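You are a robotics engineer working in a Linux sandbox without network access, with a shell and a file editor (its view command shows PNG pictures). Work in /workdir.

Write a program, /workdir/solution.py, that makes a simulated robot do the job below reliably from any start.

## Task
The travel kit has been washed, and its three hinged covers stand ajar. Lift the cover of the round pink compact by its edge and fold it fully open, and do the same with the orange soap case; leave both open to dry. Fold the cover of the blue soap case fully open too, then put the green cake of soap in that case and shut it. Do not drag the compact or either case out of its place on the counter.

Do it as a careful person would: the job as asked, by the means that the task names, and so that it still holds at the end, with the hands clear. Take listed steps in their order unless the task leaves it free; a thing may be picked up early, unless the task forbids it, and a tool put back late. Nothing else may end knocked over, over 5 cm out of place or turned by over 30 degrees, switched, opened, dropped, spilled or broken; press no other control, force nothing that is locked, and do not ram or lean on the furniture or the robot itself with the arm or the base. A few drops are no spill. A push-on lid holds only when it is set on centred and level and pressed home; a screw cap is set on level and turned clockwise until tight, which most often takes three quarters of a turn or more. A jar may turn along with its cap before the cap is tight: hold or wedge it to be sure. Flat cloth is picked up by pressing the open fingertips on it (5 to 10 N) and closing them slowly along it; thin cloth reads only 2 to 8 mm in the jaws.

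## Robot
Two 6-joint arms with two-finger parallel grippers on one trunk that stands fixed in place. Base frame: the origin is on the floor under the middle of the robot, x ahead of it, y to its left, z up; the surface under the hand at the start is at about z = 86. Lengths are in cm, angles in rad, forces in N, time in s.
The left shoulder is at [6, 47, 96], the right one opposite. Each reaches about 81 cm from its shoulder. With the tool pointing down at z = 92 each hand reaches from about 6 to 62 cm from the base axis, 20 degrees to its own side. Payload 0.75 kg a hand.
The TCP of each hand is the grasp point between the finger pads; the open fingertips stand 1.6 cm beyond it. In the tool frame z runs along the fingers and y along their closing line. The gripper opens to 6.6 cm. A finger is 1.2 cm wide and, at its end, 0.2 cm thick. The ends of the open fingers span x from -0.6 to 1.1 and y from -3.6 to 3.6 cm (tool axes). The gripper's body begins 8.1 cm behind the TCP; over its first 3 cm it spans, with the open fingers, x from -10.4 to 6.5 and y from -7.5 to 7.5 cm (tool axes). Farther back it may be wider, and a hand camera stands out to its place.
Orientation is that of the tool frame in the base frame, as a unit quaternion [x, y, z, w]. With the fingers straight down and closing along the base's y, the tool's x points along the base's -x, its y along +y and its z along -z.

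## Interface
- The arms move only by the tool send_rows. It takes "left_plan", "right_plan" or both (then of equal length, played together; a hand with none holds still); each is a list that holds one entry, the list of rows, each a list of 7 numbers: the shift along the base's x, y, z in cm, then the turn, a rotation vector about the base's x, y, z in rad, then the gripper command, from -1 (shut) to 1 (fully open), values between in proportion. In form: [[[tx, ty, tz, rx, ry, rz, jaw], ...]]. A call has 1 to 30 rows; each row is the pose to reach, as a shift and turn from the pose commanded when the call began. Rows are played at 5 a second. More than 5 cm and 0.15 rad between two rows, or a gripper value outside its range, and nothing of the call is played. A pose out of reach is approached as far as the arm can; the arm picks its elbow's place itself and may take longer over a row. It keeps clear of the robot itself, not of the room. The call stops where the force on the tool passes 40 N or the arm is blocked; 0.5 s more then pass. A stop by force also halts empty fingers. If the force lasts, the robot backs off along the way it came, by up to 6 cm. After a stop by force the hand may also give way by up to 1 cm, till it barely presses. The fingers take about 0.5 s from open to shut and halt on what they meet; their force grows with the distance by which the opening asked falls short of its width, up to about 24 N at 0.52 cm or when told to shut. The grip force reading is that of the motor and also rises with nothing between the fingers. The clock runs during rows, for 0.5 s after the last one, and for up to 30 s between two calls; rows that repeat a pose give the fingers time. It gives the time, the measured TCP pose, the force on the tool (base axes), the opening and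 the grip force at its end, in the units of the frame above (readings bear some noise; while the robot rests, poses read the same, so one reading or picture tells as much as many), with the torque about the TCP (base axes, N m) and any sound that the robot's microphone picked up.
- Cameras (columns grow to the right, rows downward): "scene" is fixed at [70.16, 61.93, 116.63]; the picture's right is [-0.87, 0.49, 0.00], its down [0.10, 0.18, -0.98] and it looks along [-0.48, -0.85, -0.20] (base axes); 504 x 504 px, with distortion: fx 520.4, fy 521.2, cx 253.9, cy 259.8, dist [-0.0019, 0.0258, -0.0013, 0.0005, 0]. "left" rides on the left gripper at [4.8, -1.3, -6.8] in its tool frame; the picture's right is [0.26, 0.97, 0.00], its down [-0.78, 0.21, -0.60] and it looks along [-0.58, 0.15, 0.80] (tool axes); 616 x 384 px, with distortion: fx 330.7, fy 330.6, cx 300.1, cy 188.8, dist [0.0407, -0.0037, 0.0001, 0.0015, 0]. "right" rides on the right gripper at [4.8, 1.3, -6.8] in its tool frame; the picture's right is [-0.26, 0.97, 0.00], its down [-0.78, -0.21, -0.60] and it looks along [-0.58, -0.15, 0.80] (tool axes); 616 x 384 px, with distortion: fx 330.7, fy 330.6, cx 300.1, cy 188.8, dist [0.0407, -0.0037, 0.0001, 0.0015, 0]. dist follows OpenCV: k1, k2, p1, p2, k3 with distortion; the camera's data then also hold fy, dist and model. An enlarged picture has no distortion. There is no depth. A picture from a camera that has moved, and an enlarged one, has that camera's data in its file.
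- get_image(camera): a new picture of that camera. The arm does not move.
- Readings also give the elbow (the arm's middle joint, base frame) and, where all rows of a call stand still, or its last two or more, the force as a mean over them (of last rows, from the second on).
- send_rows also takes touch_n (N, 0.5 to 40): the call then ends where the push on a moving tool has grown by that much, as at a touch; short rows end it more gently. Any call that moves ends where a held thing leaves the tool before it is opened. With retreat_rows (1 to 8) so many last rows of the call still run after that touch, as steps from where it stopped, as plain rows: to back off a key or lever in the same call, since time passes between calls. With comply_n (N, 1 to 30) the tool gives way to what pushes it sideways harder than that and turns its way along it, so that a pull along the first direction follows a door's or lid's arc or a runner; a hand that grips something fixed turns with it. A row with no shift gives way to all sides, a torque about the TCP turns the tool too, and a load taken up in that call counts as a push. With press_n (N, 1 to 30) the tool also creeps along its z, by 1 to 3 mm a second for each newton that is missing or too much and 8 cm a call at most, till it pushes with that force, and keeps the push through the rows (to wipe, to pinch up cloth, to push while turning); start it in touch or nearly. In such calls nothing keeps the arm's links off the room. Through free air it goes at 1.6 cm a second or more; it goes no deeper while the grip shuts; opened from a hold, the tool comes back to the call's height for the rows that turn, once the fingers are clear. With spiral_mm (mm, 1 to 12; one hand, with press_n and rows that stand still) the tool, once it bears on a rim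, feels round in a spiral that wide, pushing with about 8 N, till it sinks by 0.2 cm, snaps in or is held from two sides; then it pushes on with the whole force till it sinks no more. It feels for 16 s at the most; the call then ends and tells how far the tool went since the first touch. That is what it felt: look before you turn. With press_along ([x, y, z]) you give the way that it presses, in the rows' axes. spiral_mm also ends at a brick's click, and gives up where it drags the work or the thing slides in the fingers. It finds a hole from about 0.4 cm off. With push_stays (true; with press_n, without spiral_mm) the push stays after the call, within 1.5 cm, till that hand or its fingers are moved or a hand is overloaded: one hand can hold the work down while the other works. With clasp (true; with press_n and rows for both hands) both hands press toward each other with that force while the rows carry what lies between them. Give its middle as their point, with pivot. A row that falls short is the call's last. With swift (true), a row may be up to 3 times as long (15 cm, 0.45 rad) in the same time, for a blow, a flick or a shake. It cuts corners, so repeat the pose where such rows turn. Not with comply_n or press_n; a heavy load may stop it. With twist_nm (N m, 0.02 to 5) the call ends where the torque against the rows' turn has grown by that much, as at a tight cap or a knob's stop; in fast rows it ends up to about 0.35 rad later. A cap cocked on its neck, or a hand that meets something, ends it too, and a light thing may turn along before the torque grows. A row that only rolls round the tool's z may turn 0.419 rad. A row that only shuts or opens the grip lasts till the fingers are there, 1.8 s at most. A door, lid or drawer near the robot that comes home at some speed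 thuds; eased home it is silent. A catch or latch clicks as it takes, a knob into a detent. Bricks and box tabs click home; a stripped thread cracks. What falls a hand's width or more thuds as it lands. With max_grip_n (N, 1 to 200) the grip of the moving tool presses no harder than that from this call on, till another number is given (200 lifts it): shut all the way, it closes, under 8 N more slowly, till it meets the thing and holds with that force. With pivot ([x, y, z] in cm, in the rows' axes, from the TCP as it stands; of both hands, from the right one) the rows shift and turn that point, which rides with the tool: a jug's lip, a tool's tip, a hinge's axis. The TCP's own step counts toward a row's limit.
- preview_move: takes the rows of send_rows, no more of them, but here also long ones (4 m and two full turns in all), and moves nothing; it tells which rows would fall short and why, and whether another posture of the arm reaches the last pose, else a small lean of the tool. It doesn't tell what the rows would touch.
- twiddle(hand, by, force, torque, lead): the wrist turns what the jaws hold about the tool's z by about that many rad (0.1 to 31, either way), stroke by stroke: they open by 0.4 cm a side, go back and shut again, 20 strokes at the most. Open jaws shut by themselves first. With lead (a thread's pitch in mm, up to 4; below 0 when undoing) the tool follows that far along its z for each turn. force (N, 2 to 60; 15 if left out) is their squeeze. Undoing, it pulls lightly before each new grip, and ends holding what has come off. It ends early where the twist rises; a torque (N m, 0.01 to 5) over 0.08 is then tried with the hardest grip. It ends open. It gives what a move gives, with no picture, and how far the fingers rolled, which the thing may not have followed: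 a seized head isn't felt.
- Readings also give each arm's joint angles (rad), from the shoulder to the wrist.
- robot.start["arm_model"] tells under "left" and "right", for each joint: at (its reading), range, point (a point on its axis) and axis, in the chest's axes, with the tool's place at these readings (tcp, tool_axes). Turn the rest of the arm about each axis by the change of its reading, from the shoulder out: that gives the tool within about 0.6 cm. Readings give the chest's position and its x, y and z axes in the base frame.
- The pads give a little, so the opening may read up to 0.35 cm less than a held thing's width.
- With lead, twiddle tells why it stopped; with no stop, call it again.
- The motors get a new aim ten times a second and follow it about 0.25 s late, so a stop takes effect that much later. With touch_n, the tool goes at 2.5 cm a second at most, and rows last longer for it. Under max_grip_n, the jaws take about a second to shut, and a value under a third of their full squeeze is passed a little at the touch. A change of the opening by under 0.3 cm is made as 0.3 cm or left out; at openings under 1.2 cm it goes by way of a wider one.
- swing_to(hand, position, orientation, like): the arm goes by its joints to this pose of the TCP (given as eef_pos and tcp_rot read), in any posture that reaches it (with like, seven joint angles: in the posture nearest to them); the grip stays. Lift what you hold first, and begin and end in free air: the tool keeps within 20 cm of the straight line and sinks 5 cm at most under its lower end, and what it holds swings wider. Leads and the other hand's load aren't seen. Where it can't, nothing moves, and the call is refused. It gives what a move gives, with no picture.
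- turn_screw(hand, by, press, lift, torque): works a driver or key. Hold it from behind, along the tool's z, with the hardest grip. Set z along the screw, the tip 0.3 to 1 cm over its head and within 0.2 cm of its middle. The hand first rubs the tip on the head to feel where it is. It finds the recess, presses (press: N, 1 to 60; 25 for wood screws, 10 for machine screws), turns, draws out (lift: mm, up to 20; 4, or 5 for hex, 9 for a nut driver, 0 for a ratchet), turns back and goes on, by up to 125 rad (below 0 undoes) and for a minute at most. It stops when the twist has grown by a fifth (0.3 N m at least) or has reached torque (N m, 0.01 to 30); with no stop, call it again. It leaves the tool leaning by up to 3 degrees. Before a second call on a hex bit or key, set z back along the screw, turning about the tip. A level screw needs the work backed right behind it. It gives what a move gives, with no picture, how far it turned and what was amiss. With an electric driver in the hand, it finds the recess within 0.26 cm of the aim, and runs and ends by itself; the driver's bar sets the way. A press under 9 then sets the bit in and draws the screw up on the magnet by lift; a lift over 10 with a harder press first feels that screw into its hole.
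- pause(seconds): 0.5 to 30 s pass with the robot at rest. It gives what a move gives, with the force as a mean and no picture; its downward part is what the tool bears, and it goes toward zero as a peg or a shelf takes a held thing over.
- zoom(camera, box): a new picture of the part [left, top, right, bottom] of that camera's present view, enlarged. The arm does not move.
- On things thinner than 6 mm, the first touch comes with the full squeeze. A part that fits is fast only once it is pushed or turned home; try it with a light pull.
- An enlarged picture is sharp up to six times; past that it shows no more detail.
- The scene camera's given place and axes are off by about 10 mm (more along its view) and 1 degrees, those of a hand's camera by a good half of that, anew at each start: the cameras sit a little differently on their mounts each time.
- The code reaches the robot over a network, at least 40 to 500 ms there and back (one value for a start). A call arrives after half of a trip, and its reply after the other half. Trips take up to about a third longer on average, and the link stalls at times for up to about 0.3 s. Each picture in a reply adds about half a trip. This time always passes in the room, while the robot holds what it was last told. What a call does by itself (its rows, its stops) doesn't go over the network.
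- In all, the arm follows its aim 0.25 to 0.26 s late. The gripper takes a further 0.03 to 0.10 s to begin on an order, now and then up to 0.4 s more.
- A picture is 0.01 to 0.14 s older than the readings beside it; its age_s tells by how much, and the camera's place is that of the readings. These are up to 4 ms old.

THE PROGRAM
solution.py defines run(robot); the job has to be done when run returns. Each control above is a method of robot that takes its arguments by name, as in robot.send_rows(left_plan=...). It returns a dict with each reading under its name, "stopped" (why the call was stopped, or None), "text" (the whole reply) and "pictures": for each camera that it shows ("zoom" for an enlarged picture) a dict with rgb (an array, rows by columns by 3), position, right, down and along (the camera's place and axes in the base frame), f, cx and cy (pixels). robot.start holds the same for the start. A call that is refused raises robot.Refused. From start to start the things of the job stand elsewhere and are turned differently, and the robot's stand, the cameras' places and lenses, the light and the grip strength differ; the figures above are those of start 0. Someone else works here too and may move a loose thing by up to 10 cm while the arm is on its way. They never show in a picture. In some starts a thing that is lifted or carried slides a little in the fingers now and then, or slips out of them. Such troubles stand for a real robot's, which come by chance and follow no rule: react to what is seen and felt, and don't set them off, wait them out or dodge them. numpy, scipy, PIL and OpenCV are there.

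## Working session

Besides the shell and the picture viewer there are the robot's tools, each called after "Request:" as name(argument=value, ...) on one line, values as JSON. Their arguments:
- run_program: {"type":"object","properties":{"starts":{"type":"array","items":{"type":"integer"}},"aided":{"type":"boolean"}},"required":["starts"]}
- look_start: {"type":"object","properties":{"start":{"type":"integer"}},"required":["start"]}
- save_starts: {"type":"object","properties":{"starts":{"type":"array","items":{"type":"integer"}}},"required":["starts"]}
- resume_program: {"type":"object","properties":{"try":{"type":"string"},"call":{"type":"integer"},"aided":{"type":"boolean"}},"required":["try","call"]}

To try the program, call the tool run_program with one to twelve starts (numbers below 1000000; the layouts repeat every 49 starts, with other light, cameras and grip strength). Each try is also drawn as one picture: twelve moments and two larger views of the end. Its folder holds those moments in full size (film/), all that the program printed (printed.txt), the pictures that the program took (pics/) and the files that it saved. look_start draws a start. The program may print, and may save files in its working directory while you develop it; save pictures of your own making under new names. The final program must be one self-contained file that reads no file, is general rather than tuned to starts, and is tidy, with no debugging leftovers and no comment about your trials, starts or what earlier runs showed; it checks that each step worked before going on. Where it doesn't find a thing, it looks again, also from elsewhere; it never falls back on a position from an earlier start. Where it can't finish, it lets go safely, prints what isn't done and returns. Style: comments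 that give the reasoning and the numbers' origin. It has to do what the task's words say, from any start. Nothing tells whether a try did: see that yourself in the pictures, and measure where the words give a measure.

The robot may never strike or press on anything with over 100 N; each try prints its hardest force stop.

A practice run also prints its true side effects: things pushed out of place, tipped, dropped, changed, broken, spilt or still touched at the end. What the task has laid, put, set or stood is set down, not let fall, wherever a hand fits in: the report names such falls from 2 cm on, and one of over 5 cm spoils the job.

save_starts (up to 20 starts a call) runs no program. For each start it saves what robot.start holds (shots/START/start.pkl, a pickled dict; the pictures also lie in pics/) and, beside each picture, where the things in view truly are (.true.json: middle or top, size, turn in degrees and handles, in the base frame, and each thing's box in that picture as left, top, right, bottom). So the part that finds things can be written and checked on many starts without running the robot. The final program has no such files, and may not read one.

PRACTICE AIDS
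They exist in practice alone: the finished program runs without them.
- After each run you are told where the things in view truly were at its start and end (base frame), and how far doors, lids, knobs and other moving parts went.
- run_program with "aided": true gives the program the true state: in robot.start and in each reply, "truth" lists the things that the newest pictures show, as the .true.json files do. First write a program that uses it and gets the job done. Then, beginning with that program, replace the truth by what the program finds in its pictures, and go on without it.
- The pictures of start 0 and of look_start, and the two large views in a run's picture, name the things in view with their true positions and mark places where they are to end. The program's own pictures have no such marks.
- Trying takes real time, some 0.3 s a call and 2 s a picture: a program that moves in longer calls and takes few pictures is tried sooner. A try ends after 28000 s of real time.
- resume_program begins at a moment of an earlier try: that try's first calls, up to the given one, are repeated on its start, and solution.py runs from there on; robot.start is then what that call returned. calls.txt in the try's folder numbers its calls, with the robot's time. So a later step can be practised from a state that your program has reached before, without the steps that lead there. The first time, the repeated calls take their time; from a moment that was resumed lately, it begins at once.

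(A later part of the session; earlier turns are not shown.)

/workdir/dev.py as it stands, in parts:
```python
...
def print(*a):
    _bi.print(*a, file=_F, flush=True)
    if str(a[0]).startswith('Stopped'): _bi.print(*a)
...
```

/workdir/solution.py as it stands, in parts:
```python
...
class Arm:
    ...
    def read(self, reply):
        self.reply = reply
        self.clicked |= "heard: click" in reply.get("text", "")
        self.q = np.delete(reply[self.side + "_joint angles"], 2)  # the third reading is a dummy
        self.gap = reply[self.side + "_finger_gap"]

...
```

Request:
run_program(starts=[400,401,402,404,405,407,408,409])

```text
start 400: the program ran to its end; ended at 392 s after 190 calls; force stops 0; side effects: none; picture: runs/061_start400/film.png
truly, at the start (base frame, cm): compact lid middle [46.5, -15.5, 90.0], turned to 50.0 degrees (shut 0.0, open 125.0); soap case lid middle [52.7, 9.4, 91.5], turned to 29.8 degrees (shut 0.0, open 130.0); soap case lid middle [35.7, 17.5, 91.5], turned to 29.8 degrees (shut 0.0, open 130.0); cake of soap middle [35.3, 1.8, 87.3], turned 179.0 degrees; soap case middle [53.1, 8.8, 87.6], turned 31.0 degrees; soap case middle [35.0, 17.5, 87.6], turned -90.0 degrees; powder compact middle [45.0, -15.5, 86.5], turned -90.0 degrees; press stud middle [51.6, 21.5, 86.7], turned -96.0 degrees; press stud middle [51.5, 24.2, 86.7], turned -100.0 degrees; press stud middle [54.1, 21.6, 86.7], turned -91.0 degrees; press stud middle [51.8, 26.8, 86.7], turned -88.0 degrees; stud tray middle [53.9, 23.0, 86.7], turned -90.0 degrees; press stud middle [54.1, 24.4, 86.7], turned -100.0 degrees; press stud middle [54.2, 26.9, 86.7], turned -99.0 degrees; press lever middle [67.7, 14.0, 114.3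], turned to -0.0 degrees (shut 0.0, open 38.0); tailor chalk middle [49.9, 35.9, 86.3], turned 20.0 degrees
truly, at the end (base frame, cm): compact lid middle [50.6, -15.1, 89.8], turned to 125.0 degrees (shut 0.0, open 125.0); soap case lid middle [51.9, 9.5, 89.8], turned to -0.0 degrees (shut 0.0, open 130.0); soap case lid middle [40.8, 17.4, 91.6], turned to 130.0 degrees (shut 0.0, open 130.0); cake of soap middle [51.9, 9.1, 87.7], turned -152.0 degrees; soap case middle [51.8, 9.5, 87.6], turned 28.0 degrees; measuring jug middle [54.9, -40.5, 93.2], turned -60.0 degrees; tailor chalk middle [49.9, 35.9, 86.3], turned 20.0 degrees; folded glasses middle [51.9, -62.5, 88.1], turned -85.0 degrees; soap case middle [34.8, 17.5, 87.6], turned -90.0 degrees; press stud middle [51.8, 26.8, 86.7], turned -88.0 degrees; press stud middle [51.5, 24.2, 86.7], turned -100.0 degrees; press stud middle [54.2, 26.9, 86.7], turned -99.0 degrees; press stud middle [54.1, 24.4, 86.7], turned -100.0 degrees; press stud middle [51.6, 21.5, 86.7], turned -96.0 degrees
truly, parts that move: compact lid turns from 0 (shut) to 125 (open) degrees: 50 at the start, 49.9 to 125 on the way, 125 at the end; soap case lid turns from 0 (shut) to 130 (open) degrees: 29.8 at the start, 29.8 to 63.7 on the way, 63.7 at the end; soap case lid turns from 0 (shut) to 130 (open) degrees: 29.8 at the start, 29.8 to 29.8 on the way, 29.8 at the end; press lever turns from 0 (shut) to 38 (open) degrees: -0 at the start, -0 to -0 on the way, -0 at the end; peg jaw turns from 0 (shut) to 22 (open) degrees: -0 at the start, -0 to -0 on the way, -0 at the end; peg jaw turns from 0 (shut) to 22 (open) degrees: -0 at the start, -0 to -0 on the way, -0 at the end; soap case lid turns from 0 (shut) to 130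 (open) degrees: 29.8 at the start, 29.8 to 29.8 on the way, 29.8 at the end; soap case lid turns from 0 (shut) to 130 (open) degrees: 50.4 at the start, 50.4 to 60.7 on the way, 60.6 at the end

start 401: the program ran to its end; ended at 503 s after 243 calls; force stops 0; side effects: none; picture: runs/061_start401/film.png
truly, at the start (base frame, cm): compact lid middle [35.6, -20.0, 90.0], turned to 50.0 degrees (shut 0.0, open 125.0); soap case lid middle [36.1, 5.9, 91.5], turned to 29.8 degrees (shut 0.0, open 130.0); soap case lid middle [24.8, 13.0, 91.5], turned to 29.8 degrees (shut 0.0, open 130.0); cake of soap middle [24.3, -3.0, 87.3], turned -49.0 degrees; soap case middle [35.5, 6.2, 87.6], turned -116.0 degrees; soap case middle [24.1, 13.0, 87.6], turned -90.0 degrees; powder compact middle [34.1, -20.0, 86.5], turned -90.0 degrees; press stud middle [51.6, 21.5, 86.7], turned -96.0 degrees; press stud middle [51.5, 24.2, 86.7], turned -100.0 degrees; press stud middle [51.8, 26.8, 86.7], turned -88.0 degrees; press stud middle [54.1, 21.6, 86.7], turned -91.0 degrees; stud tray middle [53.9, 23.0, 86.7], turned -90.0 degrees; press stud middle [54.1, 24.4, 86.7], turned -100.0 degrees; press stud middle [54.2, 26.9, 86.7], turned -99.0 degrees; dosing cup middle [54.0, -29.0, 89.0], turned 0.0 degrees; thread spool middle [50.9, 44.0, 88.6], turned 0.0 degrees
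truly, at the end (base frame, cm): compact lid middle [39.9, -20.3, 89.8], turned to 125.0 degrees (shut 0.0, open 125.0); soap case lid middle [35.4, 5.8, 89.8], turned to -0.0 degrees (shut 0.0, open 130.0); soap case lid middle [30.0, 13.3, 91.6], turned to 130.0 degrees (shut 0.0, open 130.0); cake of soap middle [35.4, 5.7, 87.7], turned -112.0 degrees; soap case middle [35.4, 5.8, 87.6], turned -111.0 degrees; measuring jug middle [44.0, -45.0, 93.2], turned -60.0 degrees; folded glasses middle [41.0, -67.0, 88.1], turned -85.0 degrees; powder compact middle [34.2, -19.9, 86.5], turned -94.0 degrees; dosing cup middle [54.0, -29.0, 89.0], turned 0.0 degrees; press stud middle [51.5, 24.2, 86.7], turned -100.0 degrees; soap case middle [24.0, 13.3, 87.6], turned -90.0 degrees; press stud middle [54.1, 24.4, 86.7], turned -100.0 degrees; press stud middle [51.6, 21.5, 86.7], turned -96.0 degrees
truly, parts that move: compact lid turns from 0 (shut) to 125 (open) degrees: 50 at the start, 49.9 to 125 on the way, 125 at the end; soap case lid turns from 0 (shut) to 130 (open) degrees: 29.8 at the start, 29.8 to 29.8 on the way, 29.8 at the end; soap case lid turns from 0 (shut) to 130 (open) degrees: 29.8 at the start, 29.8 to 29.8 on the way, 29.8 at the end; platform top drawer slides from 0 (shut) to 346 (open) mm: 0 at the start, 0 to 0 on the way, 0 at the end; soap case lid turns from 0 (shut) to 130 (open) degrees: 29.8 at the start, 29.8 to 29.8 on the way, 29.8 at the end; soap case lid turns from 0 (shut) to 130 (open) degrees: 49.7 at the start, 49.7 to 65.5 on the way, 65.5 at the end; soap case lid turns from 0 (shut) to 130 (open) degrees: 65.5 at the start, 65.5 to 97.3 on the way, 97.3 at the end; soap case lid turns from 0 (shut) to 130 (open) degrees: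 119.2 at the start, 119.2 to 130 on the way, 130 at the end

start 402: the program ran to its end; ended at 400 s after 206 calls; force stops 0; side effects: none; picture: runs/061_start402/film.png
truly, at the start (base frame, cm): compact lid middle [52.9, -30.0, 90.0], turned to 50.0 degrees (shut 0.0, open 125.0); soap case lid middle [63.2, -15.8, 91.5], turned to 29.8 degrees (shut 0.0, open 130.0); soap case lid middle [42.1, 3.0, 91.5], turned to 29.8 degrees (shut 0.0, open 130.0); cake of soap middle [41.7, -23.0, 87.3], turned -32.0 degrees; soap case middle [62.6, -15.5, 87.6], turned -112.0 degrees; soap case middle [41.4, 3.0, 87.6], turned -90.0 degrees; powder compact middle [51.4, -30.0, 86.5], turned -90.0 degrees; press stud middle [51.6, 11.5, 86.7], turned -96.0 degrees; press stud middle [51.5, 14.2, 86.7], turned -100.0 degrees; press stud middle [51.8, 16.8, 86.7], turned -88.0 degrees; measuring jug middle [61.3, -55.0, 93.2], turned -60.0 degrees; press stud middle [54.1, 11.6, 86.7], turned -91.0 degrees; stud tray middle [53.9, 13.0, 86.7], turned -90.0 degrees; press stud middle [54.1, 14.4, 86.7], turned -100.0 degrees; press stud middle [54.2, 16.9, 86.7], turned -99.0 degrees; tailor chalk middle [49.9, 25.9, 86.3], turned 20.0 degrees
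truly, at the end (base frame, cm): compact lid middle [57.3, -30.0, 89.8], turned to 125.0 degrees (shut 0.0, open 125.0); soap case lid middle [61.9, -16.2, 89.8], turned to -0.0 degrees (shut 0.0, open 130.0); soap case lid middle [47.2, 3.5, 91.6], turned to 130.0 degrees (shut 0.0, open 130.0); cake of soap middle [62.2, -16.4, 87.7], turned -104.0 degrees; soap case middle [61.9, -16.2, 87.6], turned -105.0 degrees; measuring jug middle [61.3, -55.0, 93.2], turned -60.0 degrees; powder compact middle [51.5, -30.0, 86.5], turned -90.0 degrees; tailor chalk middle [49.9, 25.9, 86.3], turned 20.0 degrees
truly, parts that move: compact lid turns from 0 (shut) to 125 (open) degrees: 50 at the start, 49.9 to 125 on the way, 125 at the end; soap case lid turns from 0 (shut) to 130 (open) degrees: 29.8 at the start, 29.8 to 29.8 on the way, 29.8 at the end; soap case lid turns from 0 (shut) to 130 (open) degrees: 29.8 at the start, 29.8 to 29.8 on the way, 29.8 at the end; press lever turns from 0 (shut) to 38 (open) degrees: -0 at the start, -0 to -0 on the way, -0 at the end; platform top drawer slides from 0 (shut) to 346 (open) mm: 0 at the start, 0 to 0 on the way, 0 at the end; peg jaw turns from 0 (shut) to 22 (open) degrees: -0 at the start, -0 to -0 on the way, -0 at the end; soap case lid turns from 0 (shut) to 130 (open) degrees: 29.8 at the start, 29.8 to 29.8 on the way, 29.8 at the end; soap case lid turns from 0 (shut) to 130 (open) degrees: 50.4 at the start, 50.4 to 60.7 on the way, 60.7 at the end

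start 404: the program ran to its end; ended at 450 s after 201 calls; force stops 0; side effects: none; picture: runs/061_start404/film.png
truly, at the start (base frame, cm): compact lid middle [51.5, -16.4, 90.0], turned to 50.0 degrees (shut 0.0, open 125.0); soap case lid middle [52.7, 1.6, 91.5], turned to 29.8 degrees (shut 0.0, open 130.0); soap case lid middle [40.7, 16.6, 91.5], turned to 29.8 degrees (shut 0.0, open 130.0); cake of soap middle [36.6, -3.8, 87.3], turned 135.0 degrees; soap case middle [52.3, 1.0, 87.6], turned -35.0 degrees; soap case middle [40.0, 16.6, 87.6], turned -90.0 degrees; folded glasses middle [56.9, -63.4, 88.1], turned -85.0 degrees; press stud middle [56.6, 16.5, 86.7], turned -96.0 degrees; press stud middle [56.5, 19.2, 86.7], turned -100.0 degrees; press stud middle [56.8, 21.8, 86.7], turned -88.0 degrees; silver bangle middle [57.9, -79.4, 86.6], turned 0.0 degrees; press stud middle [59.1, 16.6, 86.7], turned -91.0 degrees; stud tray middle [58.9, 18.0, 86.7], turned -90.0 degrees; press stud middle [59.1, 19.4, 86.7], turned -100.0 degrees; tailor chalk middle [54.9, 30.9, 86.3], turned 20.0 degrees; press stud middle [59.2, 21.9, 86.7], turned -99.0 degrees
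truly, at the end (base frame, cm): compact lid middle [55.6, -15.8, 89.8], turned to 125.0 degrees (shut 0.0, open 125.0); soap case lid middle [51.7, 1.7, 89.8], turned to -0.0 degrees (shut 0.0, open 130.0); soap case lid middle [45.8, 16.7, 91.6], turned to 130.0 degrees (shut 0.0, open 130.0); cake of soap middle [52.0, 2.1, 87.7], turned 141.0 degrees; soap case middle [51.7, 1.8, 87.6], turned -40.0 degrees; thread spool middle [55.9, 39.0, 88.6], turned 0.0 degrees; measuring jug middle [59.9, -41.4, 93.2], turned -60.0 degrees; folded glasses middle [56.9, -63.4, 88.1], turned -85.0 degrees; tailor chalk middle [54.9, 30.9, 86.3], turned 20.0 degrees; soap case middle [39.8, 16.7, 87.6], turned -90.0 degrees
truly, parts that move: compact lid turns from 0 (shut) to 125 (open) degrees: 50 at the start, 49.9 to 125 on the way, 125 at the end; soap case lid turns from 0 (shut) to 130 (open) degrees: 29.8 at the start, 29.8 to 29.8 on the way, 29.8 at the end; soap case lid turns from 0 (shut) to 130 (open) degrees: 29.8 at the start, 29.8 to 29.8 on the way, 29.8 at the end; platform top drawer slides from 0 (shut) to 346 (open) mm: 0 at the start, 0 to 0 on the way, 0 at the end; peg jaw turns from 0 (shut) to 22 (open) degrees: -0 at the start, -0 to -0 on the way, -0 at the end; press lever turns from 0 (shut) to 38 (open) degrees: -0 at the start, -0 to -0 on the way, -0 at the end; platform third drawer slides from 0 (shut) to 346 (open) mm: 0 at the start, 0 to 0 on the way, 0 at the end; soap case lid turns from 0 (shut) to 130 (open) degrees: 29.8 at the start, 29.8 to 29.8 on the way, 29.8 at the end

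start 405: the program ran to its end; ended at 388 s after 195 calls; force stops 0; side effects: none; picture: runs/061_start405/film.png
truly, at the start (base frame, cm): compact lid middle [46.5, -16.6, 90.0], turned to 50.0 degrees (shut 0.0, open 125.0); soap case lid middle [53.4, 1.9, 91.5], turned to 29.8 degrees (shut 0.0, open 130.0); soap case lid middle [35.7, 16.4, 91.5], turned to 29.8 degrees (shut 0.0, open 130.0); cake of soap middle [29.3, -0.8, 87.3], turned -38.0 degrees; soap case middle [52.9, 2.4, 87.6], turned -135.0 degrees; soap case middle [35.0, 16.4, 87.6], turned -90.0 degrees; powder compact middle [45.0, -16.6, 86.5], turned -90.0 degrees; press stud middle [51.6, 21.5, 86.7], turned -96.0 degrees; press stud middle [51.5, 24.2, 86.7], turned -100.0 degrees; press stud middle [51.8, 26.8, 86.7], turned -88.0 degrees; press stud middle [54.1, 21.6, 86.7], turned -91.0 degrees; stud tray middle [53.9, 23.0, 86.7], turned -90.0 degrees; press stud middle [54.1, 24.4, 86.7], turned -100.0 degrees; press stud middle [54.2, 26.9, 86.7], turned -99.0 degrees; tailor chalk middle [49.9, 35.9, 86.3], turned 20.0 degrees; bobbin middle [58.9, 38.0, 86.6], turned 0.0 degrees
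truly, at the end (base frame, cm): compact lid middle [50.6, -16.5, 89.8], turned to 125.0 degrees (shut 0.0, open 125.0); soap case lid middle [52.6, 2.0, 89.8], turned to -0.0 degrees (shut 0.0, open 130.0); soap case lid middle [41.0, 16.5, 91.6], turned to 130.0 degrees (shut 0.0, open 130.0); cake of soap middle [52.6, 1.9, 87.7], turned -131.0 degrees; soap case middle [52.6, 2.0, 87.6], turned -129.0 degrees; measuring jug middle [54.9, -41.6, 93.2], turned -60.0 degrees; tailor chalk middle [49.9, 35.9, 86.3], turned 20.0 degrees; folded glasses middle [51.9, -63.6, 88.1], turned -85.0 degrees; soap case middle [34.9, 16.5, 87.6], turned -90.0 degrees; press stud middle [51.8, 26.8, 86.7], turned -88.0 degrees; press stud middle [51.5, 24.2, 86.7], turned -100.0 degrees; press stud middle [54.2, 26.9, 86.7], turned -99.0 degrees
truly, parts that move: compact lid turns from 0 (shut) to 125 (open) degrees: 50 at the start, 49.9 to 125 on the way, 125 at the end; soap case lid turns from 0 (shut) to 130 (open) degrees: 29.8 at the start, 29.8 to 29.8 on the way, 29.8 at the end; soap case lid turns from 0 (shut) to 130 (open) degrees: 29.8 at the start, 29.8 to 29.8 on the way, 29.8 at the end; peg jaw turns from 0 (shut) to 22 (open) degrees: -0 at the start, -0 to -0 on the way, -0 at the end; peg jaw turns from 0 (shut) to 22 (open) degrees: -0 at the start, -0 to -0 on the way, -0 at the end; soap case lid turns from 0 (shut) to 130 (open) degrees: 29.8 at the start, 29.8 to 51 on the way, 51 at the end; soap case lid turns from 0 (shut) to 130 (open) degrees: 29.8 at the start, 29.8 to 58.1 on the way, 58.1 at the end; soap case lid turns from 0 (shut) to 130 (open) degrees: 29.8 at the start, 29.8 to 29.8 on the way, 29.8 at the end

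start 407: the program ran to its end; ended at 554 s after 236 calls; force stops 0; side effects: none; picture: runs/061_start407/film.png
truly, at the start (base frame, cm): compact lid middle [46.5, -4.0, 90.0], turned to 50.0 degrees (shut 0.0, open 125.0); soap case lid middle [56.2, 14.3, 91.5], turned to 29.8 degrees (shut 0.0, open 130.0); soap case lid middle [35.7, 29.0, 91.5], turned to 29.8 degrees (shut 0.0, open 130.0); cake of soap middle [33.2, 7.8, 87.3], turned 67.0 degrees; soap case middle [56.8, 14.6, 87.6], turned 113.0 degrees; silver bangle middle [52.9, -67.0, 86.6], turned 0.0 degrees; soap case middle [35.0, 29.0, 87.6], turned -90.0 degrees; folded glasses middle [51.9, -51.0, 88.1], turned -85.0 degrees; press stud middle [51.5, 29.2, 86.7], turned -100.0 degrees; press stud middle [51.8, 31.8, 86.7], turned -88.0 degrees; press stud middle [51.6, 26.5, 86.7], turned -96.0 degrees; tailor chalk middle [49.9, 40.9, 86.3], turned 20.0 degrees; press stud middle [54.1, 29.4, 86.7], turned -100.0 degrees; press stud middle [54.2, 31.9, 86.7], turned -99.0 degrees; stud tray middle [53.9, 28.0, 86.7], turned -90.0 degrees; press stud middle [54.1, 26.6, 86.7], turned -91.0 degrees
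truly, at the end (base frame, cm): compact lid middle [50.7, -3.7, 89.8], turned to 125.0 degrees (shut 0.0, open 125.0); soap case lid middle [56.3, 15.1, 89.8], turned to -0.0 degrees (shut 0.0, open 130.0); soap case lid middle [41.0, 29.1, 91.6], turned to 130.0 degrees (shut 0.0, open 130.0); cake of soap middle [56.2, 15.2, 87.7], turned 113.0 degrees; soap case middle [56.3, 15.1, 87.6], turned 113.0 degrees; soap case middle [35.0, 29.1, 87.6], turned -90.0 degrees; folded glasses middle [51.9, -51.0, 88.1], turned -85.0 degrees; measuring jug middle [54.9, -29.0, 93.2], turned -60.0 degrees; press stud middle [51.8, 31.8, 86.7], turned -88.0 degrees; press stud middle [54.2, 31.9, 86.7], turned -99.0 degrees; silver bangle middle [52.9, -67.0, 86.6], turned 0.0 degrees; stud tray middle [53.9, 28.0, 86.7], turned -90.0 degrees
truly, parts that move: compact lid turns from 0 (shut) to 125 (open) degrees: 50 at the start, 49.9 to 125 on the way, 125 at the end; soap case lid turns from 0 (shut) to 130 (open) degrees: 29.8 at the start, 29.8 to 29.8 on the way, 29.8 at the end; soap case lid turns from 0 (shut) to 130 (open) degrees: 29.8 at the start, 29.8 to 130 on the way, 130 at the end; cleaner start button slides from 0 (shut) to 3 (open) mm: -0 at the start, -0 to -0 on the way, -0 at the end; dispenser lever turns from 0 (shut) to 25 (open) degrees: -0 at the start, -0 to -0 on the way, -0 at the end; press lever turns from 0 (shut) to 38 (open) degrees: -0 at the start, -0 to -0 on the way, -0 at the end; platform top drawer slides from 0 (shut) to 346 (open) mm: 0 at the start, 0 to 0 on the way, 0 at the end; peg jaw turns from 0 (shut) to 22 (open) degrees: -0 at the start, -0 to -0 on the way, -0 at the end

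start 408: the program ran to its end; ended at 445 s after 202 calls; force stops 0; side effects: none; picture: runs/061_start408/film.png
truly, at the start (base frame, cm): compact lid middle [37.6, -20.0, 90.0], turned to 50.0 degrees (shut 0.0, open 125.0); soap case lid middle [39.4, -0.1, 91.5], turned to 29.8 degrees (shut 0.0, open 130.0); soap case lid middle [26.8, 13.0, 91.5], turned to 29.8 degrees (shut 0.0, open 130.0); cake of soap middle [24.5, -9.9, 87.3], turned -34.0 degrees; soap case middle [39.0, 0.5, 87.6], turned -143.0 degrees; soap case middle [26.1, 13.0, 87.6], turned -90.0 degrees; powder compact middle [36.1, -20.0, 86.5], turned -90.0 degrees; press stud middle [51.6, 21.5, 86.7], turned -96.0 degrees; press stud middle [51.5, 24.2, 86.7], turned -100.0 degrees; press stud middle [54.1, 21.6, 86.7], turned -91.0 degrees; press stud middle [51.8, 26.8, 86.7], turned -88.0 degrees; stud tray middle [53.9, 23.0, 86.7], turned -90.0 degrees; press stud middle [54.1, 24.4, 86.7], turned -100.0 degrees; press stud middle [54.2, 26.9, 86.7], turned -99.0 degrees; dosing cup middle [56.0, -29.0, 89.0], turned 0.0 degrees; tailor chalk middle [49.9, 35.9, 86.3], turned 20.0 degrees
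truly, at the end (base frame, cm): compact lid middle [41.7, -19.9, 89.8], turned to 125.0 degrees (shut 0.0, open 125.0); soap case lid middle [38.6, -0.2, 89.8], turned to -0.0 degrees (shut 0.0, open 130.0); soap case lid middle [32.1, 12.9, 91.6], turned to 130.0 degrees (shut 0.0, open 130.0); cake of soap middle [38.8, -0.6, 87.7], turned -142.0 degrees; soap case middle [38.6, -0.2, 87.6], turned -142.0 degrees; measuring jug middle [46.0, -45.0, 93.2], turned -60.0 degrees; thread spool middle [50.9, 44.0, 88.6], turned 0.0 degrees; thimble middle [48.9, 50.0, 87.1], turned 0.0 degrees; folded glasses middle [43.0, -67.0, 88.1], turned -85.0 degrees; tailor chalk middle [49.9, 35.9, 86.3], turned 20.0 degrees; leather tab middle [51.9, 60.0, 86.2], turned -86.0 degrees; powder compact middle [36.0, -20.1, 86.5], turned -88.0 degrees; press stud middle [51.8, 26.8, 86.7], turned -88.0 degrees; press stud middle [51.5, 24.2, 86.7], turned -100.0 degrees; dosing cup middle [56.0, -29.0, 89.0], turned 0.0 degrees; press stud middle [54.2, 26.9, 86.7], turned -99.0 degrees
truly, parts that move: compact lid turns from 0 (shut) to 125 (open) degrees: 50 at the start, 49.9 to 125 on the way, 125 at the end; soap case lid turns from 0 (shut) to 130 (open) degrees: 29.8 at the start, 29.8 to 29.8 on the way, 29.8 at the end; soap case lid turns from 0 (shut) to 130 (open) degrees: 29.8 at the start, 29.8 to 52.8 on the way, 52.8 at the end; soap case lid turns from 0 (shut) to 130 (open) degrees: 49 at the start, 49 to 130 on the way, 130 at the end; soap case lid turns from 0 (shut) to 130 (open) degrees: 71.9 at the start, 71.9 to 71.9 on the way, 71.9 at the end; soap case lid turns from 0 (shut) to 130 (open) degrees: 115 at the start, 115 to 115 on the way, 115 at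 the end; soap case lid turns from 0 (shut) to 130 (open) degrees: 128.6 at the start, 128.6 to 128.6 on the way, 128.6 at the end; soap case lid turns from 0 (shut) to 130 (open) degrees: 130 at the start, 130 to 130 on the way, 130 at the end

start 409: the program ran to its end; ended at 565 s after 229 calls; force stops 0; side effects: none; picture: runs/061_start409/film.png
truly, at the start (base frame, cm): compact lid middle [46.5, -9.0, 90.0], turned to 50.0 degrees (shut 0.0, open 125.0); soap case lid middle [40.7, 10.1, 91.5], turned to 29.8 degrees (shut 0.0, open 130.0); soap case lid middle [35.7, 24.0, 91.5], turned to 29.8 degrees (shut 0.0, open 130.0); cake of soap middle [30.3, 7.3, 87.3], turned 89.0 degrees; soap case middle [41.4, 10.0, 87.6], turned 81.0 degrees; soap case middle [35.0, 24.0, 87.6], turned -90.0 degrees; powder compact middle [45.0, -9.0, 86.5], turned -90.0 degrees; press stud middle [51.6, 26.5, 86.7], turned -96.0 degrees; press stud middle [51.5, 29.2, 86.7], turned -100.0 degrees; press stud middle [51.8, 31.8, 86.7], turned -88.0 degrees; press stud middle [54.1, 26.6, 86.7], turned -91.0 degrees; stud tray middle [53.9, 28.0, 86.7], turned -90.0 degrees; press stud middle [54.1, 29.4, 86.7], turned -100.0 degrees; press lever middle [67.7, 19.0, 114.3], turned to -0.0 degrees (shut 0.0, open 38.0); press stud middle [54.2, 31.9, 86.7], turned -99.0 degrees; tailor chalk middle [49.9, 40.9, 86.3], turned 20.0 degrees
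truly, at the end (base frame, cm): compact lid middle [50.7, -8.9, 89.8], turned to 125.0 degrees (shut 0.0, open 125.0); soap case lid middle [41.7, 9.6, 89.8], turned to 0.0 degrees (shut 0.0, open 130.0); soap case lid middle [41.0, 24.0, 91.6], turned to 130.0 degrees (shut 0.0, open 130.0); cake of soap middle [41.6, 9.8, 87.7], turned 81.0 degrees; soap case middle [41.7, 9.6, 87.6], turned 81.0 degrees; folded glasses middle [51.9, -56.0, 88.1], turned -85.0 degrees; soap case middle [35.0, 24.0, 87.6], turned -90.0 degrees; measuring jug middle [54.9, -34.1, 93.2], turned -60.0 degrees; press stud middle [51.8, 31.8, 86.7], turned -88.0 degrees; press stud middle [51.5, 29.2, 86.7], turned -100.0 degrees; press stud middle [54.2, 31.9, 86.7], turned -99.0 degrees; press stud middle [51.6, 26.5, 86.7], turned -96.0 degrees; press stud middle [54.1, 29.4, 86.7], turned -100.0 degrees; stud tray middle [53.9, 28.0, 86.7], turned -90.0 degrees; press stud middle [54.1, 26.6, 86.7], turned -91.0 degrees
truly, parts that move: compact lid turns from 0 (shut) to 125 (open) degrees: 50 at the start, 49.9 to 125 on the way, 125 at the end; soap case lid turns from 0 (shut) to 130 (open) degrees: 29.8 at the start, 29.8 to 29.8 on the way, 29.8 at the end; soap case lid turns from 0 (shut) to 130 (open) degrees: 29.8 at the start, 29.8 to 130 on the way, 130 at the end; press lever turns from 0 (shut) to 38 (open) degrees: -0 at the start, -0 to -0 on the way, -0 at the end; platform top drawer slides from 0 (shut) to 346 (open) mm: 0 at the start, 0 to 0 on the way, 0 at the end; soap case lid turns from 0 (shut) to 130 (open) degrees: 29.8 at the start, 29.8 to 29.8 on the way, 29.8 at the end; press ram slides from 0 (shut) to 38 (open) mm: 0 at the start, 0 to 0 on the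 way, 0 at the end; soap case lid turns from 0 (shut) to 130 (open) degrees: 59.8 at the start, 59.8 to 59.9 on the way, 59.9 at the end
```

```bash
cd /workdir && cmp solution.py solution_060.py && echo same && wc -l solution.py && python3 -c "import ast;ast.parse(open('solution.py').read());print('ok')" && ls runs | tail -5
```

```text
same
1841 solution.py
ok
061_start404
061_start405
061_start407
061_start408
061_start409
```

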